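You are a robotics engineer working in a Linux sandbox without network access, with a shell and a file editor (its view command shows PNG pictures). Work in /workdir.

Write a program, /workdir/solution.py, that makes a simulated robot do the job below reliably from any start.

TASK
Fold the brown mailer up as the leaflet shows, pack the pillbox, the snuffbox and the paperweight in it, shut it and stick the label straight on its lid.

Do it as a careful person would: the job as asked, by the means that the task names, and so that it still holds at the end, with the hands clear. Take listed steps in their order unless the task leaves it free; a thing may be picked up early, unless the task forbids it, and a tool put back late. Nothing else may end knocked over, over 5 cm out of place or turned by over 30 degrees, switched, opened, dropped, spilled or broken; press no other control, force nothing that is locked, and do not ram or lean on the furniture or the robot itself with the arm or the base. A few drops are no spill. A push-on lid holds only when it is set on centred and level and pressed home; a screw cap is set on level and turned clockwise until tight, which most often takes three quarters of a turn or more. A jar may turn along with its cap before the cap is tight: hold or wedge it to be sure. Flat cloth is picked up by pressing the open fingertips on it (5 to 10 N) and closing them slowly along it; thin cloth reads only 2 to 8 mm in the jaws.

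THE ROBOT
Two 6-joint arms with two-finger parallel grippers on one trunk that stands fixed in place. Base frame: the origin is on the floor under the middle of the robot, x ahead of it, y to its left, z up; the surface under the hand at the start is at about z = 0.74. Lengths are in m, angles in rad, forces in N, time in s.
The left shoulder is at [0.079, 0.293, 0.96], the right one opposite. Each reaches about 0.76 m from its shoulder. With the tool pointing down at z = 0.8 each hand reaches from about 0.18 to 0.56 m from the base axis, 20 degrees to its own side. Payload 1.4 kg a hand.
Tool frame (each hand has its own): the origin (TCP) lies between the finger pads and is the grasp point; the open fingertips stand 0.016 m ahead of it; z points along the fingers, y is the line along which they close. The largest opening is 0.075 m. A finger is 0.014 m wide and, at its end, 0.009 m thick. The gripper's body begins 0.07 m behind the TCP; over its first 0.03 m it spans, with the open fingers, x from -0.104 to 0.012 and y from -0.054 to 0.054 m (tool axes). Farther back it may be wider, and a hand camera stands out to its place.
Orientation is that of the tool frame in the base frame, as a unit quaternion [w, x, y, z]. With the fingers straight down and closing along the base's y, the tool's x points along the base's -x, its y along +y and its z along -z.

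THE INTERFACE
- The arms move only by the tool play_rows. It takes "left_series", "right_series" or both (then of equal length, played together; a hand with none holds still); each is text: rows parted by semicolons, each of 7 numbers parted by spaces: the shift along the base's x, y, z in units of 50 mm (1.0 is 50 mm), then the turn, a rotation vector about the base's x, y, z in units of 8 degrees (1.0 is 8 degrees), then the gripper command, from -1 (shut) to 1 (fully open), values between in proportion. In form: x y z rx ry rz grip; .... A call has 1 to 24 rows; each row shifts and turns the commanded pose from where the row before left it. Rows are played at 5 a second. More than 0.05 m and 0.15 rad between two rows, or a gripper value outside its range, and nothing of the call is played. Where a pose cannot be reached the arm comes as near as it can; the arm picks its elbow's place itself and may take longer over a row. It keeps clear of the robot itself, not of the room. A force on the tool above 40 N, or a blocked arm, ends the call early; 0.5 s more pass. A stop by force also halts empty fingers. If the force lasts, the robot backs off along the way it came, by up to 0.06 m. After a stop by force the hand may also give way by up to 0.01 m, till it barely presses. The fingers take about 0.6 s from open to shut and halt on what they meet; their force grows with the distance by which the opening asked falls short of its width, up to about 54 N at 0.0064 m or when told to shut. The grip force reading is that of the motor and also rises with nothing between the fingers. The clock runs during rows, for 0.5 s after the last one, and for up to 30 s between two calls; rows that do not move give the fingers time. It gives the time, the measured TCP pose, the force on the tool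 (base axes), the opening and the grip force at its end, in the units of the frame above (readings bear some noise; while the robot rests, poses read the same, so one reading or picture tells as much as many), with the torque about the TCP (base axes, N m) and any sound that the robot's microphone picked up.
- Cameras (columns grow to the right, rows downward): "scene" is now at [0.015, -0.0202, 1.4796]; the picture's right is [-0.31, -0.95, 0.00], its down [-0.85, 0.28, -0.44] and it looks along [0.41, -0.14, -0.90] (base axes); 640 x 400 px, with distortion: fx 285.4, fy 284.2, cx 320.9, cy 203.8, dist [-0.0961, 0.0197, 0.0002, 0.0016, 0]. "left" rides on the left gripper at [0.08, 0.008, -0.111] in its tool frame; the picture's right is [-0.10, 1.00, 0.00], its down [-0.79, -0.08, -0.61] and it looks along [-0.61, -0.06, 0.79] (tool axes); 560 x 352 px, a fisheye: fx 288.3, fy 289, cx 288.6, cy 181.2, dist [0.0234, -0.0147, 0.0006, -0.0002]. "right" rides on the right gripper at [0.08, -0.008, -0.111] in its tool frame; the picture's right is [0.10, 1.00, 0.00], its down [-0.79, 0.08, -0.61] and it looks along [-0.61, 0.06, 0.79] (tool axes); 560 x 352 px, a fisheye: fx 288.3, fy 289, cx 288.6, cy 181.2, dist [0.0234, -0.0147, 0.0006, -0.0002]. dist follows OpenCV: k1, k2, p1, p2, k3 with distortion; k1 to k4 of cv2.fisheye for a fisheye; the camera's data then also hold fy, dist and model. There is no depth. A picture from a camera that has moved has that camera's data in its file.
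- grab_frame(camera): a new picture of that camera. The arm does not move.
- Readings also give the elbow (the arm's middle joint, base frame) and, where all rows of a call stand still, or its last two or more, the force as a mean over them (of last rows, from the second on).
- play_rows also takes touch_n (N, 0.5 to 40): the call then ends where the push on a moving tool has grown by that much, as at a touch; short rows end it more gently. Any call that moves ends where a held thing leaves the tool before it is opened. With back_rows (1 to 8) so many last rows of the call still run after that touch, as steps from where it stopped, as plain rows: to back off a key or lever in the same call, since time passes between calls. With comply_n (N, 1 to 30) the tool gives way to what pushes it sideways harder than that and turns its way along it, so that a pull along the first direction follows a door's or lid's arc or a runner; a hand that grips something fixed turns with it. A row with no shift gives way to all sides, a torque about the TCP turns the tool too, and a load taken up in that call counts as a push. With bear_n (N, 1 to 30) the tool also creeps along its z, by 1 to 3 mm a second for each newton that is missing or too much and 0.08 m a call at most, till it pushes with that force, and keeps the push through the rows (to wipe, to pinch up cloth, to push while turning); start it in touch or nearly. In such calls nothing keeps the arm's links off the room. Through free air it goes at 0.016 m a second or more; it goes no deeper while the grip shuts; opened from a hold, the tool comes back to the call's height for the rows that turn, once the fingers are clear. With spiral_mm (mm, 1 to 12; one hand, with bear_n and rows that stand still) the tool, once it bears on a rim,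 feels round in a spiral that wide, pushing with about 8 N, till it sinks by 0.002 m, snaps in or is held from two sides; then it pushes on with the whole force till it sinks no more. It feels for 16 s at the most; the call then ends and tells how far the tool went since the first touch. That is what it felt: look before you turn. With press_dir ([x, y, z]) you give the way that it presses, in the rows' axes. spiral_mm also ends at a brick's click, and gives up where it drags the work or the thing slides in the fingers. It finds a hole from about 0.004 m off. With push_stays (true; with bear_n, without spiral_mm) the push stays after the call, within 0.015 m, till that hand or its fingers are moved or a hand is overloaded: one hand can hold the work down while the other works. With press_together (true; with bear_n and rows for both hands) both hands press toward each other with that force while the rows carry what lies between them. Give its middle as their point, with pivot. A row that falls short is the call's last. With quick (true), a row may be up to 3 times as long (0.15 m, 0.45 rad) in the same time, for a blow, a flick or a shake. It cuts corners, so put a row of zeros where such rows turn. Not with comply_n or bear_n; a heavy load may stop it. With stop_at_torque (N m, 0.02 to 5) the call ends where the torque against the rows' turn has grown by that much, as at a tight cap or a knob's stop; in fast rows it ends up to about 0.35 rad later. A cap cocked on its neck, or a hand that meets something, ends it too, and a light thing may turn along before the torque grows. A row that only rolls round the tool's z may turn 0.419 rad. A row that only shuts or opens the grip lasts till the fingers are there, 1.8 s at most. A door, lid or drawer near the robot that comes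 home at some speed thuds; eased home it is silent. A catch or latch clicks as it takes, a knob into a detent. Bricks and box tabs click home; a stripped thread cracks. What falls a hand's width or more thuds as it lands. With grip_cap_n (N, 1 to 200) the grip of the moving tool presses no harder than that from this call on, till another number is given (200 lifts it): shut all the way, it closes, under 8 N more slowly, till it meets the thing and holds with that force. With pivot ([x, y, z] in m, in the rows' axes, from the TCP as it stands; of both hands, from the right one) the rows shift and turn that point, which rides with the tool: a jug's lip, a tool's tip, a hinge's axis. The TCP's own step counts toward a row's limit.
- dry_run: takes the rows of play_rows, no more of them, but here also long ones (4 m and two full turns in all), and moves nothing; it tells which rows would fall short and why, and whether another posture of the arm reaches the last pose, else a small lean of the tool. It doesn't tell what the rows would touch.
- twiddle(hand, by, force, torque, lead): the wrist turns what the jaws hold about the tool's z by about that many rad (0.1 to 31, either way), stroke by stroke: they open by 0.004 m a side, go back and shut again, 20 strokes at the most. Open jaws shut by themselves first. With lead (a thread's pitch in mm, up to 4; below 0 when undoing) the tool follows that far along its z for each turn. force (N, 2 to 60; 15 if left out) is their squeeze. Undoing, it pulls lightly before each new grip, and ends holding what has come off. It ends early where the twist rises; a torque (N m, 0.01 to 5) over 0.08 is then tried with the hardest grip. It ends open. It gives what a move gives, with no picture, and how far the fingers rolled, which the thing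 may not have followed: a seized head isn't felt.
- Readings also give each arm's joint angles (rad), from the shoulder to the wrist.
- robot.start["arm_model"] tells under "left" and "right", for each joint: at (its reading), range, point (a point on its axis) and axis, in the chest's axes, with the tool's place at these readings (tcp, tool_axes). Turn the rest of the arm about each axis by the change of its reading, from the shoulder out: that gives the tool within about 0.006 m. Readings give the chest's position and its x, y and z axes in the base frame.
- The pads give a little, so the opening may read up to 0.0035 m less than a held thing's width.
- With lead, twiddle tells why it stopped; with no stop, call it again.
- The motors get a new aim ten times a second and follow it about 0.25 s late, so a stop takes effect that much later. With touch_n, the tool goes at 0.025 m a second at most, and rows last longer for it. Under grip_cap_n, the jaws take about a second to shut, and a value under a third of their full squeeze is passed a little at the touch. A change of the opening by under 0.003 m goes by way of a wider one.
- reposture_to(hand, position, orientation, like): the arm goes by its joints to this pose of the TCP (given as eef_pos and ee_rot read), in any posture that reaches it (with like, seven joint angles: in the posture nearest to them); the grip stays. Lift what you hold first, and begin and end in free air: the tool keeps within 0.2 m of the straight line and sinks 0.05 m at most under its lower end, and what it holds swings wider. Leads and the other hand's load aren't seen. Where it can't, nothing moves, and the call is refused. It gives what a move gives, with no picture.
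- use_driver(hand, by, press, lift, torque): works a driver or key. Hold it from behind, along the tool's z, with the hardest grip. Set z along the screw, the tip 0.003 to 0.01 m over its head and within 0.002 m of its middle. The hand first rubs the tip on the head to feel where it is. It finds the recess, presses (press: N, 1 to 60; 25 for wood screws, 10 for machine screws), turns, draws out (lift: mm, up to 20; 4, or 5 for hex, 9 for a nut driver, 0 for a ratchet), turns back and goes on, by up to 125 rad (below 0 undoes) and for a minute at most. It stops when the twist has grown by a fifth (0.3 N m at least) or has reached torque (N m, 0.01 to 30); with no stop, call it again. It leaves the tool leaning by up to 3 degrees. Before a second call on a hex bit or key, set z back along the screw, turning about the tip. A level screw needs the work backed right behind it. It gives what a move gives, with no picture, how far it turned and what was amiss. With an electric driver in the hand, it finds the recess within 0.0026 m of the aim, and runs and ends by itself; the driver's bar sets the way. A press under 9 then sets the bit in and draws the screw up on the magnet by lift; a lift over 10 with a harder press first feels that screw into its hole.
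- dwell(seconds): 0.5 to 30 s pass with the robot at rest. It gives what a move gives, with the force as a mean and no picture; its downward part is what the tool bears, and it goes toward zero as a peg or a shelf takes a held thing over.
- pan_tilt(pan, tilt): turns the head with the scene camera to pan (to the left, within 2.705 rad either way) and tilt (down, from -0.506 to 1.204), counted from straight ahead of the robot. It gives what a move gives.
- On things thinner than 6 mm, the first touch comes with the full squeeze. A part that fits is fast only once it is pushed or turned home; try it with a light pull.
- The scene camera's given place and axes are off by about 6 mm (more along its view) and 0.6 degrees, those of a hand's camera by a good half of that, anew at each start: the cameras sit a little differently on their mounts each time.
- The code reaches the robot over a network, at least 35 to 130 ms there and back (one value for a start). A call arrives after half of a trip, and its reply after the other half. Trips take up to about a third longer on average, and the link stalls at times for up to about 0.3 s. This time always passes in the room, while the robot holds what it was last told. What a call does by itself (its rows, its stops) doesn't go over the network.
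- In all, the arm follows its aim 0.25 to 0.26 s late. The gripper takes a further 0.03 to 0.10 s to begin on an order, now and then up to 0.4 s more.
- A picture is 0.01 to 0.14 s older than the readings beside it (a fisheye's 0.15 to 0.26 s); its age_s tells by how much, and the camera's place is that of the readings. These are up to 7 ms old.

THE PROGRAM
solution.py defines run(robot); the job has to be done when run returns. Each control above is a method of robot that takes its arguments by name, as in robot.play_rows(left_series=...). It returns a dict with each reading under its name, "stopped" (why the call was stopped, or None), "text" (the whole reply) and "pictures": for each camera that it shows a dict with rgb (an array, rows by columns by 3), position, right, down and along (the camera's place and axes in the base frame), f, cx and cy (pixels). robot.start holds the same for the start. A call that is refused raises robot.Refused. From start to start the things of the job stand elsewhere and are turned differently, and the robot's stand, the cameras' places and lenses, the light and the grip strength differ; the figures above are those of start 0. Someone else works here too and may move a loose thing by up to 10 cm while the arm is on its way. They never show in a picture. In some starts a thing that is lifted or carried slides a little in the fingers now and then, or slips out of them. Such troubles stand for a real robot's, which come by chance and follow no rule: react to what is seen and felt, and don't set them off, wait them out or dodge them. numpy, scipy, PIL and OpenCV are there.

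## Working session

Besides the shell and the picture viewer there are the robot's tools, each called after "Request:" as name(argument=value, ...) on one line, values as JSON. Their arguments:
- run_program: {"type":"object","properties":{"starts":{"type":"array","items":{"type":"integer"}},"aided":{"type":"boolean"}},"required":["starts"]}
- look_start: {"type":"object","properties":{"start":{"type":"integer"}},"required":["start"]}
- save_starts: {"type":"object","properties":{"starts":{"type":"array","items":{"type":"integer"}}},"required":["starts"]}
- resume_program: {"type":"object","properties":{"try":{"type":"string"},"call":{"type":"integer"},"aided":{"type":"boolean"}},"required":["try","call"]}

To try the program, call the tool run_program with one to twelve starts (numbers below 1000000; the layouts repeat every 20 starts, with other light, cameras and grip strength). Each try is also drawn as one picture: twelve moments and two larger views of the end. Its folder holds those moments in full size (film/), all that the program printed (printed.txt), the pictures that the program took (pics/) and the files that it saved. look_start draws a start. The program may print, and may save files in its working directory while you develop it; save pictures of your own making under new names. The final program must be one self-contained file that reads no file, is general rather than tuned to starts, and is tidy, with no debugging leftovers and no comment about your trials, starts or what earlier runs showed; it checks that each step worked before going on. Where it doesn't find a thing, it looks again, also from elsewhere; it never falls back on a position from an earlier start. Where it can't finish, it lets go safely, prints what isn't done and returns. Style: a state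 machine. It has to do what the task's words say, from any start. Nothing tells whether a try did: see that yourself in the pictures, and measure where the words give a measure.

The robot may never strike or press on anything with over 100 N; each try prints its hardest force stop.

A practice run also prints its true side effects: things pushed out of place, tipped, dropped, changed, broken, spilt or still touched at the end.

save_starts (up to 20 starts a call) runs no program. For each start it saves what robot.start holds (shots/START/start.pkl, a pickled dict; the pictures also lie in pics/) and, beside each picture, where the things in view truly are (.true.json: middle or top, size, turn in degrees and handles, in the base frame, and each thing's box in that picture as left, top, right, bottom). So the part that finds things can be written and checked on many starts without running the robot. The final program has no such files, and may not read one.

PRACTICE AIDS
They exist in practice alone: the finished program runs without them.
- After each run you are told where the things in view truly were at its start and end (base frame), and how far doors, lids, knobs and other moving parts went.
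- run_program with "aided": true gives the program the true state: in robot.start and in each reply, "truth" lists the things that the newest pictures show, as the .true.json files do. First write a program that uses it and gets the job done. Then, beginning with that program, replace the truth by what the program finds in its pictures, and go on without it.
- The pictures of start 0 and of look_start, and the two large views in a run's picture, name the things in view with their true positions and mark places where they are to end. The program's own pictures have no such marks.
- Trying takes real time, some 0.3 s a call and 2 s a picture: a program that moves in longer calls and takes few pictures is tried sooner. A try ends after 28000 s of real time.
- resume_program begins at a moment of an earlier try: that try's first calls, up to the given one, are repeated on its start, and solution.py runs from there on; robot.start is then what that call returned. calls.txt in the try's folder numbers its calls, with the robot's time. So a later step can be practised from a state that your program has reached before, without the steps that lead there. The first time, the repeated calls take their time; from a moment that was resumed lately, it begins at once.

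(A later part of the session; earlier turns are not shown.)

```bash
cd /workdir; cat src/g_sides.py src/h_lid.py
```

```text
# ------------------------------------------------------ ears and side walls

EAR_WAY = {'front': {-20: (42, 9, 8, 0.07, 0.5, -75, -20, 15, 0),
                     20: (41, 9, 9, 0.07, 0.7, -75, -20, 17, 0),
                     45: (39, 9, 10, 0.07, 0.6, -75, -18, 20, 0),
                     90: (37, 6, 12, 0.08, 0.3, -75, -5, 22, 0),
                     125: (35, 8, 14, 0.08, 0.2, -80, 4, 26, 0),
                     160: (35, 9, 14, 0.09, 0.2, -80, 6, 27, 0)},
           'back': {-20: (42, 22, 13, 0.06, 0.5, -40, -28, 37, 0),
                    0: (40, 18, 13, 0.06, 0.5, -40, -28, 35, 0),
                    45: (37, 8, 13, 0.06, 0.4, -42, -35, 34, 0),
                    90: (35, 7, 14, 0.07, 0.2, -55, -38, 25, 0),
                    125: (35, 8, 15, 0.08, 0.2, -68, -36, 10, 0),
                    150: (35, 8, 15, 0.08, 0.2, -70, -36, 5, 0)}}
EAR_TOP, EAR_WALL = {'front': 134, 'back': 142}, {'front': 90, 'back': 80}


def fold_ears(rig, mailer, hand, walls, more):
    """Sweep one side's ears of these walls far into the box, so that they spring back to square."""
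    side = mailer.side(hand)
    hold_down(rig, mailer.side(OTHER[hand]), (-3, 180, 3), tilted(108, 16), 18, 50)
    for wall in walls:
        press_over(rig, side, ear_flap(wall, min(mailer[wall], EAR_WALL[wall])), EAR_WAY[wall], mailer[f'{hand} {wall} ear'], EAR_TOP[wall] + more, 5)
        rig.move(hand, [side.pose((-40, 190, 130), (-30, -10, 25))], 0.15)
    rig.play({OTHER[hand]: let_up(rig, OTHER[hand], 0.09 * EZ)})


SIDE_U, ROLL_REACH = 3, 28
SIDE_FLAP = Flap((SIDE_U, OUTER_V, CARD / 2), EY, TIP_V + 2 - OUTER_V)
CREASE = [(3, 0, 5.3, -3), (8, 0.3, 5.3, -8), (14, 1, 5.3, -14), (21, 2.5, 5.3, -20), (29, 3.3, 5.3, -22), (34, 3.5, 5.3, -20)]
RAISE = [(7, 0.5, 3.5, 8), (12, 1, 4, 9), (18, 2, 4, 11), (25, 3, 3.5, 13), (33, 4, 2.8, 16), (42, 5, 2, 19), (52, 6, 1.2, 22),
         (64, 7, 0.6, 24), (76, 8, 0.4, 26), (88, 9, 0.4, 26), (100, 10, 0.4, 26)]
ROLL = [(22, 32, 29, 30, None, 0, 0), (45, 34, 31, 32, None, 0.5, 0), (65, 38, 33, 34, None, 1.5, 0), (82, 42, 34, 36, 12, 1.8, 0.6),
        (92, 52, 35, 36, 24, 2.5, 2), (92, 76, 35, 30, 8, 2.5, 5), (92, 95, 36, 22, 0, 2.5, 6), (92, 120, 37, 12, -1, 2.5, 5.5),
        (92, 145, 37, 4, -1, 2, 3), (92, 160, 37, 1, -1, 2, 2)]


def hold_floor(rig, side):
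    hold_down(rig, side, (-1, 39, 3), (96, -15, 29), 16, 0, 90)


def leave_floor(rig, side):
    legs = [Leg(None, push=NO_PUSH), side.pose((-1, 55, 35), (96, -15, 32)), side.pose((-10, 95, 100), (96, -15, 36)), side.pose((-20, 190, 150), (70, -10, 25))]
    rig.move(side.hand, legs, 0.15)


def crease_side(rig, side):
    """Lift a flat side strip by its cut edge, so that it keeps a kink and its edge stays off the table."""
    att, down = (0, -23, 0), -1.2 * EZ
    foot = SIDE_FLAP.point(0) * (1, 1, 0) + side.reach(att, -EY) * EY + (side.reach(att, -EZ) - 0.3) * EZ
    rig.play({side.hand: rig.swing(side.hand, side.pose(foot + (0, 15, 60), att), 0)})
    legs = [side.leg(foot + (0, 7, 10), att), side.leg(foot + 3 * EY, att, down), side.leg(foot - 2 * EY, att, down - 3 * EY)]
    stroke(rig, side.hand, legs + [side.leg(foot - EY, att, down + (rub, -4.5, 0)) for rub in (3, -3, 0)], 0.04)
    offset = side.local(rig.tip(side.hand).p) - SIDE_FLAP.point(0)
    legs = [side.leg(SIDE_FLAP.point(angle, SIDE_FLAP.radius - short) + offset, (0, -23, lean),
                     SIDE_FLAP.push(angle, 1.6 * min(1, angle / 20), bite)) for angle, short, bite, lean in CREASE]
    stroke(rig, side.hand, legs)
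    rig.robot.dwell(seconds=1.5)
    stroke(rig, side.hand, [legs[3]._replace(push=NO_PUSH), side.pose(SIDE_FLAP.point(12) + 16 * EY, att)], 0.08)


def raise_side(rig, side):
    """Carry a side strip's kinked edge up on a fingertip till the wall nearly stands, and let it spring back."""
    att = (0, -20, 8)
    foot = SIDE_FLAP.point(0) + (side.reach(att, -EY) - 3) * EY + 5 * EZ
    rig.play({side.hand: rig.swing(side.hand, side.pose(foot + (0, 22, 35), att), 0)})
    stroke(rig, side.hand, [side.leg(foot + (0, 12, 3), att), side.leg(foot, att, -3.5 * EY)], 0.06)
    offset = side.local(rig.tip(side.hand).p) - SIDE_FLAP.point(RAISE[0][0])
    legs = [side.leg(SIDE_FLAP.point(angle, SIDE_FLAP.radius - short) + offset * (1, 1, 1 - angle / 130), (0, -20 - max(0, angle - 46) / 5, lean),
                     SIDE_FLAP.push(angle, 1.6 * min(1, (angle - 5) / 14), bite)) for angle, short, bite, lean in RAISE]
    stroke(rig, side.hand, legs)
    rig.robot.dwell(seconds=2)
    stroke(rig, side.hand, [leg._replace(push=NO_PUSH) for leg in legs[-2:-7:-1]] + [legs[-6].pose.shifted(side.vector((0, 8, -5)) * MM)], 0.1)


def strip_point(outer, bend, reach, behind=0.0):
    """A point by a side wall's inner panel, `reach` from its hinge, with the wall folded by these angles."""
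    strip = Flap((SIDE_U, OUTER_V, CARD / 2), EY, TOP_V - OUTER_V)
    hinge = strip.point(outer) + (INNER_V - TOP_V) * strip.radial(outer + min(0.8 * bend, 92))
    return hinge + reach * strip.radial(outer + bend) - behind * strip.radial(outer + bend + 90)


def roll_leg(side, outer, bend, back, lean, clear, inward, down):
    """The inner fingertip on the inner panel's back, the other one `clear` of the upright wall, or shut."""
    axes = side.box.R @ about(EX, -side.sign * lean) @ attitude(0, back, 180)
    point = strip_point(outer, bend, ROLL_REACH, 4.8)
    gap = 0 if clear is None else max(0, (OUTER_V + CARD / 2 + clear - point[1]) / cosd(lean) - 3.3)
    shift = axes[:, 1] * side.sign * (gap / 2 + 3.3) + 3 * axes[:, 2]
    return Leg(Pose(side.pose(point, (0, 0, 0)).p + shift * MM, axes), gap * MM, side.wrench((0.4 * down, -inward, -down)))


def roll_side(rig, side, again):
    """Roll a raised side strip over the ears and squeeze its tab along the floor into the slot."""
    legs = [roll_leg(side, *key) for key in ROLL[4 * again:]]
    first = legs[0].pose.shifted(side.vector((0, 25, -6) if again else (0, 12, 0)) * MM)
    rows = rig.swing(side.hand, first * Pose((0, 0, -0.07)), 0.07 * again)
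    rig.play({side.hand: rows + rig.line(side.hand, [first], after=rows[-1])})
    stroke(rig, side.hand, legs[:-2])
    rig.robot.dwell(seconds=4)
    stroke(rig, side.hand, legs[-2:])


def lock_side(rig, side, clicks):
    """Squeeze a rolled wall, and rock the hand so that the inner finger drives the tab down, till there is one more click."""
    def leg(lean, down=0.0, twist=0.0, gap=0, z=26):
        leg = side.leg((SIDE_U, EAR_V + 0.5, z), (0, -35, lean), (0.2 * down, 0, -down), gap)
        return leg._replace(push=leg.push + np.r_[0, 0, 0, side.box.R @ EX * side.sign * twist])

    rig.move(side.hand, [leg(0)])
    rig.grip(side.hand, 0)
    leave_floor(rig, Side(side.box, OTHER[side.hand]))
    for lean, twist in ((-3, 1.0), (-7, 1.6), (-12, 1.6), (-17, 1.6)):
        if rig.clicks == clicks:
            rig.move(side.hand, [leg(lean, 10, twist)])
    gap = 22 if rig.clicks > clicks else 70
    rig.grip(side.hand, 0, grip_cap_n=22)
    rig.move(side.hand, [leg(-3, 4)])
    rig.grip(side.hand, 0.016)
    rig.move(side.hand, [leg(0, gap=gap, z=30)], grip_cap_n=200)
    rig.move(side.hand, [side.leg((SIDE_U - 25, EAR_V, 100), (0, -33, 0))], 0.1)


def nudge_walls(rig, side, back):
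    """Push the front wall and pull the back wall upright, where the friction in their creases keeps them."""
    att = (0, -20, 15)
    front = np.array([-WALL_U - CARD / 2 - side.reach(att, EX), 60, 46])
    rows = rig.swing(side.hand, side.pose(front + (-25, 10, 45), att), 0)
    rows += rig.line(side.hand, [side.leg(front - 20 * EX, att)], after=rows[-1])
    rig.play({side.hand: rows})
    stroke(rig, side.hand, [side.leg(front + 2 * EX, att, 3 * EX)], 0.03)
    stroke(rig, side.hand, [side.leg(front - 12 * EX, att)], 0.02)
    hook, wing = (-10, -15, 42), Flap((WALL_U, 116, CARD / 2), EX, 108)
    behind, out = wing.point(back, behind=22), 42 * EY
    legs = [side.pose(front + (-25, 30, 45), att), side.pose((0, 165, 125), hook), side.pose(behind + out, hook), side.pose(behind, hook)]
    rig.move(side.hand, legs, 0.15)
    stroke(rig, side.hand, [side.leg(wing.point(98, behind=7), hook, -0.7 * EX)], 0.05)
    stroke(rig, side.hand, [side.leg(wing.point(84, behind=12), hook)], 0.025)
    rig.move(side.hand, [side.pose(wing.point(84, behind=12) + out, hook), side.pose((3, 220, 90), (0, -20, 20))], 0.15)


# ------------------------------------------------------------------ the lid

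LID_LENGTH, LID_HEIGHT = TUCK_U - LID_U, LID_U - WALL_U + CARD / 2
WING_TOP = 151
STOP_ATTITUDE = (70, 18, 32)
SQUARE_BACK = 91
TUCK_WEDGED = 129
PRESS_HOME = [(75, 58, 24, 5), (83, 18, 22, 6), (90, -10, 20, 10)]


def drag_box(rig, box, goal):
    """Pinch the folded box by its front wall and slide it to the goal."""
    point, att, step = np.array([-WALL_U - 2, 10, 30]), (90, 0, 30), box.step_to(goal)
    first, last, above = Side(box, 'right'), Side(goal, 'right'), np.array([0, 28, 50])
    rows = rig.swing('right', first.pose(point + 2 * above, att), 0.04)
    rig.play({'right': rows + rig.line('right', [first.pose(point, att)], after=rows[-1])})
    rig.grip('right', 0)
    way = [Side(box.nudged(step * share), 'right').pose(point, att) for share in np.linspace(0, 1, 5)[1:]]
    rig.move('right', way, 0.06, 20)
    rig.move('right', [last.leg(point, att, gap=20), last.leg(point + 1.5 * above, att)])


def block_box(rig, side):
    """Stand a fingertip against the front end of a side wall, so that the box cannot turn that way."""
    att = (0, -20, 35)
    point = np.array([-36, OUTER_V + CARD / 2 + side.reach(att, -EY) - 1, 28])
    rows = rig.swing(side.hand, side.pose(point + (0, 50, 60), att), 0)
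    rig.play({side.hand: rows + rig.line(side.hand, [side.pose(point + 12 * EY, att), side.pose(point, att)], after=rows[-1])})


def unblock_box(rig, side):
    rig.play({side.hand: let_up(rig, side.hand, side.vector((0, 60, 50)) * MM)})


def fold_wing(rig, side, back):
    """Pinch a wing of the upright lid and turn it far in, so that it springs back to square."""
    wall = Flap((WALL_U, WING_V, CARD / 2), EX, 108)
    wing, lean = Flap(wall.point(back), EY, 27, -EX), 48

    def leg(angle, gap=0, drawn=0):
        pose = side.pose(wing.point(angle), tilted(90 - angle, lean)) * Pose((0, 0, -drawn * MM))
        return Leg(pose, gap * MM, np.r_[0, 0, 0, 0.15 * side.sign * EZ * (angle > 100)])

    start = leg(0, 36, 50)
    rows = rig.swing(side.hand, leg(0, 36, 90).pose, start.gap)
    rig.play({side.hand: rows + rig.line(side.hand, [start, leg(0, 36)], after=rows[-1])})
    rig.move(side.hand, [leg(0)])
    rig.grip(side.hand, 0)
    rig.move(side.hand, [leg(angle) for angle in np.linspace(0, WING_TOP, 12)[1:]], spin=40)
    rig.robot.dwell(seconds=12)
    rig.move(side.hand, [leg(angle) for angle in np.linspace(WING_TOP, 92, 5)[1:]], spin=40)
    rig.move(side.hand, [leg(89, 24), leg(89, 24, 50)])


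def fold_tuck(rig, side, back):
    """Pinch the tuck down to its hinge and bend it forwards."""
    hinge = Flap((WALL_U, 35, CARD / 2), EX, TUCK_U - WALL_U).point(back)
    tuck, first = Flap(hinge, EZ, 8, -EX), back - 90

    def leg(angle, gap, radius=8, give=0.0):
        push = np.array([2.5, 0, -6]) * (gap == 0) * np.clip(angle / 15, 0, 1) * give
        return side.leg(tuck.point(angle, radius), (90, 0, 22, -angle), push, gap)

    start = leg(first + 8, 44, 66)
    rows = rig.swing(side.hand, start.pose.shifted(side.vector((-20, 40, 10)) * MM), start.gap)
    rig.play({side.hand: rows + rig.line(side.hand, [start, leg(first + 8, 44)], after=rows[-1])})
    rig.move(side.hand, [leg(first + 4, 0)], 0.02)
    rig.grip(side.hand, 0)
    rig.move(side.hand, [leg(angle, 0, give=1) for angle in (20, 40, 60, 80)], spin=30)
    rig.robot.dwell(seconds=4)
    rig.move(side.hand, [leg(60, 0, give=0.4), leg(45, 0)], spin=30)
    rig.grip(side.hand, 0.03)
    rig.move(side.hand, [leg(45, 30, 70)])


class Straddle:
    """The jaws astride the lid's front edge, with the back wall, the lid and the tuck at these angles."""

    def __init__(self, side, back, lid, tuck):
        self.hinge = Flap((WALL_U, 5, CARD / 2), EX, LID_U - WALL_U).point(back)
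        self.edge = Flap(Flap(self.hinge, EX, LID_LENGTH).point(back + lid), EX, 50)
        self.side, self.lid, self.tuck = side, back + lid, back + lid + tuck

    def leg(self, behind, ahead, clear=0.0, push=(0, 0)):
        """One fingertip `behind` the edge and `clear` of the lid, the other `ahead` of it on the tuck; `push` is along u and z."""
        rear, front = self.edge.point(self.lid, -behind, CARD / 2 + clear), self.edge.point(self.tuck, ahead, CARD / 2)
        u, _, z = rear - front
        gap, pitch = np.hypot(u, z), min(np.degrees(np.arctan2(-z, u)), 10)
        lever = gap / 2 * (sind(pitch) * EZ - cosd(pitch) * EX)
        return Leg(self.side.pose(front - lever, (90, 0, 42, pitch)), gap * MM, self.side.wrench((push[0], 0, push[1]), lever * (clear > 1)))


def feel_lid(rig, side):
    """From where the fingertips astride the lid's edge are: the angles of lid and tuck, and each tip's distance from the edge."""
    def bearing(point, hinge):
        u, _, z = point - hinge
        return np.degrees(np.arctan2(z, u) + CARD / 2 / np.hypot(u, z)) % 360, np.hypot(u, z)

    tip, hinge = rig.tip(side.hand), Straddle(side, SQUARE_BACK, 0, 0).hinge
    front, rear = sorted((side.local(tip.apply(way * rig.opening(side.hand) / 2 * EY)) for way in (-1, 1)), key=lambda point: point[0])
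    lid, radius = bearing(rear, hinge)
    tuck, ahead = bearing(front, Flap(hinge, EX, LID_LENGTH).point(lid))
    return lid - SQUARE_BACK, tuck - lid, LID_LENGTH - radius, ahead


def wedge_tuck(rig, mailer):
    """Press the tuck down till it and the lid are wedged between the jaws, and tell how they stand then."""
    side, start = mailer.side('right'), np.array([mailer['back'], mailer['lid'], mailer['tuck']])
    goal = np.array([SQUARE_BACK, mailer['lid'] + np.interp(mailer['lid'], (15, 40), (6, -3)), TUCK_WEDGED - 5])
    slope, most = goal[1] + np.interp(goal[1], (20, 45), (12, 32)), np.interp(goal[1], (20, 45), (7.5, 9.5))

    def leg(share, ahead, clear, force):
        push = force * most * np.array([sind(slope), -cosd(slope)])
        return Straddle(side, *(start + share * (goal - start))).leg(27, ahead, clear, push)

    first = leg(-0.15 * (mailer['lid'] > 25), 26, 8, 0)
    rows = rig.swing('right', first.pose.shifted(side.vector((-8, 25, 45)) * MM), first.gap)
    rig.play({'right': rows + rig.line('right', [first.pose.shifted(0.016 * EZ)], after=rows[-1])})
    rig.move('right', [first, leg(0.3, 28, 8, 0.55), leg(0.65, 30, 6, 0.9), leg(1, 31, 2, 1)], 0.04)
    for _ in range(2):
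        _, tuck, behind, ahead = feel_lid(rig, side)
        if tuck < TUCK_WEDGED - 3:
            narrower = np.radians(TUCK_WEDGED - tuck) * min(behind, ahead) * 0.85
            rig.grip('right', rig.row['right'].gap - np.clip(narrower, 3.2, 7) * MM)
    return feel_lid(rig, side)


def close_lid(rig, mailer):
    """Carry the lid down with the tuck wedged against it, so that wings and tuck go in. The left hand stops a box that might slide."""
    side, behind = mailer.side('right'), mailer.side('left')
    if mailer['lid'] > 25:
        stop = np.array([WALL_U + CARD / 2 + behind.reach(STOP_ATTITUDE, -EX) + 1, -5, behind.reach(STOP_ATTITUDE, -EZ)])
        hold_down(rig, behind, stop, STOP_ATTITUDE, np.array([-2, 0, -14]))
    start, tuck, *tips = wedge_tuck(rig, mailer)

    def leg(lid, more=0.0):
        push = np.array([np.interp(lid, (20, 45, 68), (-2, -1.2, 0)), -5]) + more * np.array([-0.45, -0.89])
        return Straddle(side, SQUARE_BACK, lid, tuck).leg(*tips, 0, push)._replace(gap=None)

    if start < 40:
        rig.move('right', [leg(lid) for lid in np.linspace(start + 6, 46, 4)], 0.05)
        for more in (3, 6, 9, 12):
            if feel_lid(rig, side)[0] < 39:
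                rig.move('right', [leg(46, more)])
    rig.move('right', [leg(lid) for lid in (max(start, 56), 63, 69)], 0.05)
    for more in (2, 4):
        if feel_lid(rig, side)[0] < 65:
            rig.move('right', [leg(69, more)])
    rig.move('right', [Straddle(side, SQUARE_BACK, lid, tuck).leg(24, ahead, 0, (0, -down)) for lid, tuck, ahead, down in PRESS_HOME], 0.05)
    rig.robot.dwell(seconds=10)
    rows = {'right': let_up(rig, 'right', 0.06 * EZ)}
    if mailer['lid'] > 25:
        rows['left'] = let_up(rig, 'left', behind.vector((0, 40, 75)) * MM)
    rig.play(rows)


def is_shut(mailer, gape=4.5):
    return mailer['back'] + mailer['lid'] > 180 - gape


def tuck_is_in(mailer):
    """Whether the tuck hangs behind the front wall."""
    u, _, z = mailer.pose.local(mailer.panel_poses()['tuck'].apply(PANELS['tuck'].outline[0])) / MM
    return u > -WALL_U - 3 and z < LID_HEIGHT


def press_lid(rig, mailer):
    """Press home a lid whose tuck is inside the box."""
    side, att = mailer.side('right'), (20, -10, 15)
    lid = Flap(Straddle(side, SQUARE_BACK, 0, 0).hinge, EX, LID_LENGTH - 12)
    legs = [side.leg(lid.point(SQUARE_BACK + angle, behind=4), att, -down * EZ) for angle, down in ((mailer['lid'] - 10, 0), (mailer['lid'], 3), (90, 10))]
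    rows = rig.swing('right', legs[0].pose.shifted(0.04 * EZ), 0)
    rig.play({'right': rows + rig.line('right', legs, 0.05, after=rows[-1])})
    rig.robot.dwell(seconds=20)
    rig.play({'right': let_up(rig, 'right', 0.06 * EZ)})
```

```bash
cd /workdir; cat src/j_zeyes.py src/k_job.py
```

```text
# ------------------------------------------------------------------ looking

def watch_pose(box, hand):
    """A pose from which a hand's camera has the whole mailer in view."""
    level = Pose.level(max(box.p[0], 0.345), box.p[1], np.clip(box.yaw, -8, 8))
    return Side(level, hand).pose((-70, 160, 220), (25, -8, 22))


THING_AREA, LABEL_AREA = ((0.47, 0.22), (0.33, 0.45)), ((0.38, -0.38), (0.22, 0.24))


class Eyes:
    """Finds the things of the job in the cameras' pictures."""

    def __init__(self, rig):
        self.rig, self.views = rig, []

    def find_blank(self, attempt):
        """The flat blank's pose by the scene camera, which is set right by it."""
        rig = self.rig
        rig.robot.pan_tilt(pan=(0, -0.25, 0.25, 0)[attempt % 4 - 1], tilt=1.12)
        view = rig.look('scene')
        blank, fit = search_blank(view, Pose.level(0.32, 0, 0), 0.27, np.arange(-48, 49, 4))
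        for reaches in ((12, 8, 5, 3), (4, 3, 3)):
            camera, _ = camera_from_blank(view, blank, view.pose, reaches, (0.02, 0.03))
            if camera is None:
                return None
            seen = view.pose * camera.inverse() * blank
            blank = Pose.level(*view.on_level(view.project(seen.p)[None], TABLE_Z)[0, :2], seen.yaw)
        camera, _ = camera_from_blank(view, blank, view.pose, (4, 3, 3), (0.006, 0.01))
        if camera is None:
            return None
        rig.scene_error = rig.scene_error * view.pose.inverse() * camera
        return blank

    def watch(self, box):
        """Pictures of the mailer from both hands and the head."""
        rig = self.rig
        rig.play({hand: rig.swing(hand, watch_pose(box, hand), OPENING) for hand in HANDS})
        return [rig.look('scene'), rig.look('left', steady=True), rig.look('right')]

    def survey(self, mailer, expected, fixed):
        """The mailer as it is now. If it isn't seen where it should be, it is sought all over the table."""
        for attempt in range(3):
            self.views = self.watch(mailer.pose)
            seen, support = fit_mailer(self.views, mailer, expected, fixed)
            if support < 0.8 * WELL_SEEN:
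                park(self.rig)
                guess = mailer.folded(expected) if attempt else mailer
                pose, _ = search_mailer(self.rig.look('scene'), guess, 0.22, mailer.pose.yaw + np.arange(-90, 91, 6))
                mailer = Mailer(pose, mailer.angles)
            elif attempt or np.linalg.norm(seen.pose.p - mailer.pose.p) < 0.07:
                return seen
            else:
                mailer, self.rig.card = seen, Shape(seen).points()
        raise Failure('lost sight of the mailer')

    def tour(self, hand, area, z):
        """Views of an area, each with the part to search: from the head with the hands parked, then also from a hand over it."""
        rig, (middle, reach) = self.rig, area
        park(rig)
        yield rig.look('scene'), middle, reach
        for share in ((0, 0), (-0.3, 0.45), (0.3, 0.3), (0, -0.45)):
            target = middle + np.multiply(share, reach) * (1, SIDE[hand])
            pose = looking_at(hand, np.r_[target, z], 0, 0, 0, 0.36)
            pose.p[0] = np.clip(pose.p[0], 0.27, 0.42)
            if rig.arms[hand].room(pose) > 0:
                rig.play({hand: rig.swing(hand, pose, OPENING)})
                yield rig.look('scene'), middle, reach
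                yield rig.look(hand, steady=True), target, 0.18

    def find_things(self):
        """Where each of the things to pack stands."""
        spots = {}
        for view, around, reach in self.tour('left', THING_AREA, TABLE_Z):
            for name in THINGS.keys() - spots.keys():
                spot, score = find_thing(view, name, around, reach)
                if score > 0.7:
                    spots[name] = spot
            if len(spots) == len(THINGS):
                return {name: spots[name] for name in THINGS}
        raise Failure('could not find the ' + ' and the '.join(THINGS.keys() - spots.keys()))

    def look_closely(self, name, spot, grasp):
        """A thing's pose from just before the grasp, or None if it isn't there."""
        rig = self.rig
        rig.play({'left': rig.swing('left', grasp_pose(spot.p, grasp) * Pose((0, 0, -0.07)), OPENING)})
        spot, score = find_thing(rig.look('left', steady=True), name, spot.p[:2], 0.12)
        return spot if score > 0.65 else None

    def find_label(self):
        """The label's pose on its feeder."""
        for view, around, reach in self.tour('right', LABEL_AREA, LABEL_Z):
            label, score = find_label(view, around, reach)
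            if score > 0.7:
                return label
        raise Failure('could not find the label')

    def look_at_label(self, label):
        """The label's pose from close by, or None if it isn't there."""
        rig = self.rig
        rig.play({'right': rig.swing('right', looking_at('right', label.p, label.yaw, 0, 0, 0.19), OPENING)})
        label, score = find_label(rig.look('right', steady=True), label.p[:2], 0.07)
        return label if score > 0.7 else None

    def label_slip(self, hold):
        """How the label lies in the right hand, against how it should, or None if it isn't there."""
        rig = self.rig
        meant = label_in_hand(rig.tip('right'), hold)
        fits = [fit_label(view, fit_label(view, meant)[0]) for view in (rig.look('scene'), rig.look('left'))]
        label, score = fits[0] if fits[0][1] > 0.4 else max(fits, key=lambda fit: fit[1])
        return None if score < 0.2 else meant.inverse() * label if score > 0.4 else Pose()

    def label_on_lid(self, box):
        """The label's pose against its place on the lid by the latest survey, or None if it isn't there."""
        place = label_place(box)
        label, score = max((find_label(view, place.p[:2], 0.07, place.p[2]) for view in self.views), key=lambda found: min(found[1], 0.8))
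        return place.inverse() * label if score > 0.6 else None


# -------------------------------------------------------- the state machine

FOLDING_X, BOXING_X, SHUTTING_X, LABELLING_YAW = 0.30, 0.412, 0.385, 30
FEEDER_REACH = 0.315
STRIP = ('outer', 'top', 'inner')
LOCKED_SIDE = {'outer': 90, 'top': 84, 'inner': 96, 'front ear': 90, 'back ear': 90}


class Job:
    """Each state checks its goal against the latest survey, acts if it isn't met, and names the next state."""

    def __init__(self, robot):
        self.rig = Rig(robot)
        self.eyes = Eyes(self.rig)
        self.attempts = Counter()
        self.to_do = ['fold the mailer', 'pack the things', 'shut the mailer', 'stick the label']
        self.mailer, self.label, self.hold, self.middle = None, None, None, 0.0
        self.spots, self.locked, self.fixed = {}, set(), {}

    def run(self):
        state = self.find_blank
        while state:
            state = self.step(state)

    def step(self, state):
        """Run one state. If an arm couldn't make its move, the state begins again after a new look."""
        try:
            return state()
        except (OutOfReach, self.rig.robot.Refused) as trouble:
            self.attempt(f'go on: {trouble}'.split('[')[0], 3)
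            let_go(self.rig)
            if self.label:
                self.survey()
            return state

    def attempt(self, what, most):
        self.attempts[what] += 1
        if self.attempts[what] > most:
            raise Failure(f'could not {what}')

    def survey(self, expected=None, pose=None):
        """Look at the mailer again, given the likely angles of the hinges that were just worked on, or its likely new pose."""
        mailer, expected = Mailer(pose or self.mailer.pose, self.mailer.angles), expected or {}
        self.rig.card = np.vstack([Shape(mailer).points(), Shape(mailer.folded(expected)).points()])
        self.mailer = self.eyes.survey(mailer, expected, self.fixed)
        self.rig.card = Shape(self.mailer).points()

    def site(self, x, yaw=0):
        return Pose.level(x, self.middle, yaw)

    def border(self):
        return max(self.middle, self.mailer.pose.p[1] - 0.01)

    def stands_at(self, goal, along=0.012, across=0.02, turned=4):
        step = goal.step_to(self.mailer.pose)
        return abs(step[0]) < along and abs(step[1]) < across and abs(np.degrees(step[5])) < turned

    def move_mailer(self, goal):
        """Slide the half-folded mailer: by its side strips while they lie flat, later by its front wall."""
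        self.attempt('slide the mailer into place', 16)
        if all(self.mailer[f'{hand} outer'] < 15 for hand in HANDS):
            drag_blank(self.rig, self.mailer.pose, goal, STRIP_HOLDS)
        else:
            drag_box(self.rig, self.mailer.pose, goal)
        self.survey(pose=goal)

    def put_back(self):
        """Slide the mailer back if the work on it has pushed it off its site. Tells whether it had to."""
        strayed = not self.stands_at(self.site(BOXING_X), 0.024, 0.035, 8)
        if strayed:
            self.move_mailer(self.site(BOXING_X))
        return strayed

    # ------------------------------------------------------- getting ready

    def find_blank(self):
        self.attempt('find the flat mailer', 4)
        park(self.rig)
        blank = self.eyes.find_blank(self.attempts['find the flat mailer'])
        if blank is None:
            return self.find_blank
        self.mailer = Mailer(blank)
        return self.calibrate

    def calibrate(self):
        for hand in HANDS:
            if not self.rig.arms[hand].sightings:
                self.attempt(f'calibrate the {hand} hand', 3)
                calibrate_hand(self.rig, hand, self.mailer.pose)
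                park(self.rig)
                blank = self.eyes.find_blank(1)
                if blank is None or np.linalg.norm(blank.step_to(self.mailer.pose)[[0, 1, 5]] * (1, 1, 0.2)) > 0.004:
                    self.rig.arms[hand].forget()
                    return self.find_blank
                return self.calibrate
        return self.find_label

    def find_label(self):
        self.label = self.eyes.find_label()
        self.rig.feeder = self.label * Pose((0.0453, 0, -FEEDER_SIZE[2] / 2))
        self.middle = max(0.0, self.rig.feeder.apply(lattice((-60, 60), (-59, 59), 0))[:, 1].max() + FEEDER_REACH)
        return self.clear_table

    def clear_table(self):
        """Set aside the things that stand where the mailer is to be folded."""
        self.spots = self.eyes.find_things()
        crowding = [name for name, spot in self.spots.items() if in_the_way(spot.p, self.border())]
        if not crowding:
            self.survey()
            return self.centre_blank
        self.attempt('clear the table', 9)
        self.shift_thing(max(crowding, key=lambda name: self.spots[name].p[1]))
        return self.clear_table

    def take_thing(self, name, packing):
        """Pick a thing up after a close look at it, and tell how it is held."""
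        others = [spot.p for other, spot in self.spots.items() if other != name]
        for _ in range(3):
            grasp = choose_grasp(self.rig, name, self.spots[name], others, packing)
            if grasp is None:
                return None
            before, spot = self.spots[name], self.eyes.look_closely(name, self.spots[name], grasp)
            if spot is None:
                return None
            self.spots[name] = spot
            if np.linalg.norm(spot.p - before.p) < 0.008:
                grasp = choose_grasp(self.rig, name, spot, others, packing) if name == 'snuffbox' else grasp
                return grasp if grasp and pick(self.rig, spot.p, grasp) else None
        return None

    def shift_thing(self, name):
        grasp = self.take_thing(name, False)
        if grasp:
            goal = choose_aside(self.rig, name, grasp, self.border(), [spot.p for other, spot in self.spots.items() if other != name])
            carry(self.rig, grasp, [goal.shifted(0.036 * EZ), goal])
        self.rig.move('left', [self.rig.aimed('left') * Pose((0, 0, -0.04))], 0.12)

    def centre_blank(self):
        if self.stands_at(self.site(FOLDING_X + 0.004)):
            return self.lift_back_wall
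        self.attempt('slide the blank into place', 5)
        drag_blank(self.rig, self.mailer.pose, self.site(FOLDING_X + 0.002), FLAT_HOLDS)
        self.survey(pose=self.site(FOLDING_X))
        return self.centre_blank

    # --------------------------------------------------------------- folding

    def lift_back_wall(self):
        if self.mailer['back'] > 16:
            return self.raise_back_wall
        self.attempt('lift the back wall', 6)
        lift_back(self.rig, self.mailer)
        self.survey({'back': 26, 'lid': 0, 'right wing': 0})
        return self.centre_blank if self.mailer['back'] < 4 else self.lift_back_wall

    def raise_back_wall(self):
        if self.mailer['back'] > 74:
            return self.make_room
        self.attempt('raise the back wall', 4)
        press_back(self.rig, self.mailer)
        self.survey({'back': 85, 'lid': 0, 'tuck': 0, 'left back ear': -20, 'right back ear': -20})
        return self.raise_back_wall

    def make_room(self):
        """Move the mailer away from the robot, so that a hand fits in front of it."""
        if self.stands_at(self.site(BOXING_X + 0.003), 0.012, 0.025, 6):
            return self.lift_front_wall
        self.move_mailer(self.site(BOXING_X + 0.004))
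        return self.make_room

    def lift_front_wall(self):
        if self.mailer['front'] > 36:
            return self.raise_front_wall
        self.attempt('lift the front wall', 4)
        lift_front(self.rig, self.mailer)
        self.survey({'front': 50, 'back': self.mailer['back']})
        return self.make_room if self.mailer['front'] < 4 else self.lift_front_wall

    def raise_front_wall(self):
        tries = self.attempts['raise the front wall']
        if self.mailer['front'] > (85 if tries < 2 else 80):
            return self.fold_ears
        if not self.put_back():
            self.attempt('raise the front wall', 4)
            press_front(self.rig, self.mailer, 3 * min(tries, 2))
            self.survey({'front': 87, 'left front ear': 0, 'right front ear': 0})
        return self.raise_front_wall

    def fold_ears(self):
        for hand in ('right', 'left'):
            tries = self.attempts[f'fold the {hand} ears']
            walls = [wall for wall in ('back', 'front') if self.mailer[f'{hand} {wall} ear'] < (81 if tries < 2 else 74)]
            if walls:
                if not self.put_back():
                    self.attempt(f'fold the {hand} ears', 4)
                    fold_ears(self.rig, self.mailer, hand, walls, 8 * min(tries, 2))
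                    self.survey({f'{hand} {wall} ear': 86 for wall in walls})
                return self.fold_ears
        self.fixed |= {name: self.mailer[name] for name in NAMES if name.endswith('ear')}
        return self.fold_sides

    def fold_sides(self):
        hand = next((hand for hand in ('right', 'left') if hand not in self.locked), None)
        if hand is None:
            self.to_do.remove('fold the mailer')
            return self.pack_things
        if self.put_back():
            return self.fold_sides
        rig, side, strip = self.rig, self.mailer.side(hand), [f'{hand} {name}' for name in STRIP]
        outer, top, inner = (self.mailer[name] for name in strip)
        self.attempt(f'roll in the {hand} wall', 13)
        hold_floor(rig, self.mailer.side(OTHER[hand]))
        leaning = min(self.mailer['front'], self.mailer['back']) < 83 and self.attempts['nudges'] <= self.attempts['rolls'] + (outer > 24)
        if leaning or not self.attempts['nudges']:
            self.attempts['nudges'] += 1
            nudge_walls(rig, side, self.mailer['back'])
            expected = {'front': 87, 'back': 88}
        elif outer > 24:
            self.attempts['rolls'] += 1
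            clicks = rig.clicks
            roll_side(rig, side, top + inner > 80)
            lock_side(rig, side, clicks)
            self.survey(dict(zip(strip, (90, 84, 96) if rig.clicks > clicks else (52, 45, 65))))
            if self.mailer[strip[0]] > 80 and self.mailer[strip[1]] + self.mailer[strip[2]] > 160:
                self.locked.add(hand)
                self.fixed |= {f'{hand} {name}': angle for name, angle in LOCKED_SIDE.items()}
            return self.fold_sides
        elif 2 * outer + top + inner > 8:
            raise_side(rig, side)
            expected = dict(zip(strip, (42, 23, 2)))
        else:
            crease_side(rig, side)
            expected = dict(zip(strip, (1, 18, 2)))
        leave_floor(rig, self.mailer.side(OTHER[hand]))
        self.survey(expected)
        return self.fold_sides

    # --------------------------------------------------------------- packing

    def pack_things(self):
        if self.put_back():
            return self.pack_things
        self.spots = self.eyes.find_things()
        left_out = [name for name, spot in self.spots.items() if not inside(spot.p, self.mailer.pose)]
        if not left_out:
            self.to_do.remove('pack the things')
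            return self.place_box
        name, box = left_out[0], self.mailer.pose
        self.attempt(f'pack the {name}', 6)
        if choose_grasp(self.rig, name, self.spots[name], [self.spots[other].p for other in left_out[1:]], True):
            taken = [box.local(spot.p)[1] / MM for other, spot in self.spots.items() if other not in left_out]
            slot = max(SLOTS, key=lambda v: min(slot_room(v, taken), SLOT_ROOM))
            if slot_room(slot, taken) < SLOT_ROOM:
                widen_slot(self.rig, box, slot, taken)
            grasp = self.take_thing(name, True)
            if grasp:
                pack(self.rig, name, grasp, box, slot)
        else:
            self.shift_thing(name)
        self.survey()
        return self.pack_things

    # -------------------------------------------------------------- shutting

    def place_box(self):
        goal = Pose.level(SHUTTING_X, max(0.0, self.middle - 0.09), 0)
        if self.stands_at(goal, 0.012, 0.02, 5):
            return self.fold_wings
        self.move_mailer(goal)
        return self.place_box

    def fold_wings(self):
        for hand in HANDS:
            if self.mailer[f'{hand} wing'] < 60:
                self.attempt(f'fold the {hand} wing', 3)
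                block_box(self.rig, self.mailer.side(OTHER[hand]))
                fold_wing(self.rig, self.mailer.side(hand), self.mailer['back'] + self.mailer['lid'] / 2)
                unblock_box(self.rig, self.mailer.side(OTHER[hand]))
                self.survey({f'{hand} wing': 86, 'lid': self.mailer['lid']})
                return self.fold_wings
        return self.fold_tuck

    def fold_tuck(self):
        if self.mailer['tuck'] > 32:
            return self.shut_lid
        self.attempt('fold the tuck', 3)
        fold_tuck(self.rig, self.mailer.side('right'), self.mailer['back'] + self.mailer['lid'] * 0.65)
        self.survey({'tuck': 50, 'lid': self.mailer['lid']})
        return self.fold_tuck

    def shut_lid(self):
        if is_shut(self.mailer):
            self.to_do.remove('shut the mailer')
            return self.turn_box
        self.attempt('shut the lid', 6)
        self.fixed |= {f'{hand} wing': 88 for hand in HANDS}
        if is_shut(self.mailer, 22) and tuck_is_in(self.mailer):
            press_lid(self.rig, self.mailer)
        else:
            close_lid(self.rig, self.mailer)
        self.survey({'back': 91, 'lid': 90, 'tuck': 88})
        return self.shut_lid

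    # ------------------------------------------------------------- labelling

    def turn_box(self):
        goal = Pose.level(0.415, 0, LABELLING_YAW)
        if self.stands_at(goal):
            return self.take_label
        self.attempt('turn the box for the label', 4)
        slide_box(self.rig, self.mailer.pose, goal)
        self.survey(pose=goal)
        return self.turn_box

    def take_label(self):
        self.attempt('take the label', 4)
        rig, box = self.rig, self.mailer.pose
        rig.play({'left': rig.swing('left', watch_pose(box, 'left'))})
        label = self.eyes.look_at_label(self.label)
        if label is None:
            self.label = self.eyes.find_label()
            return self.take_label
        hold = choose_hold(rig, label, box)
        take_label(rig, label, hold)
        self.hold = hold._replace(pitch=LAY_PITCH)
        rig.play({'right': rig.swing('right', label_pose(label_place(box), self.hold, *OVER_LID))})
        return self.stick_label

    def stick_label(self):
        rig, box = self.rig, self.mailer.pose
        slip = self.eyes.label_slip(self.hold)
        if slip is None:
            return self.take_label
        lay_label(rig, box, self.hold, slip)
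        rig.play({'right': rig.swing('right', PARK['right'])})
        press_label(rig, box)
        self.survey()
        return self.check_parcel

    def check_parcel(self):
        if not is_shut(self.mailer):
            self.attempt('keep the lid shut', 3)
            press_lid(self.rig, self.mailer)
            self.survey({'lid': 90})
            return self.check_parcel
        label = self.eyes.label_on_lid(self.mailer.pose)
        if label is None or abs(wrap(label.yaw, 180)) > 6:
            raise Failure('the label is not seen lying straight on the lid')
        self.to_do.remove('stick the label')
        park(self.rig)
        return None


def run(robot):
    job = Job(robot)
    try:
        job.run()
    except Failure as trouble:
        let_go(job.rig)
        print(f'Stopped: {trouble}. Not done: {", ".join(job.to_do)}.')
```

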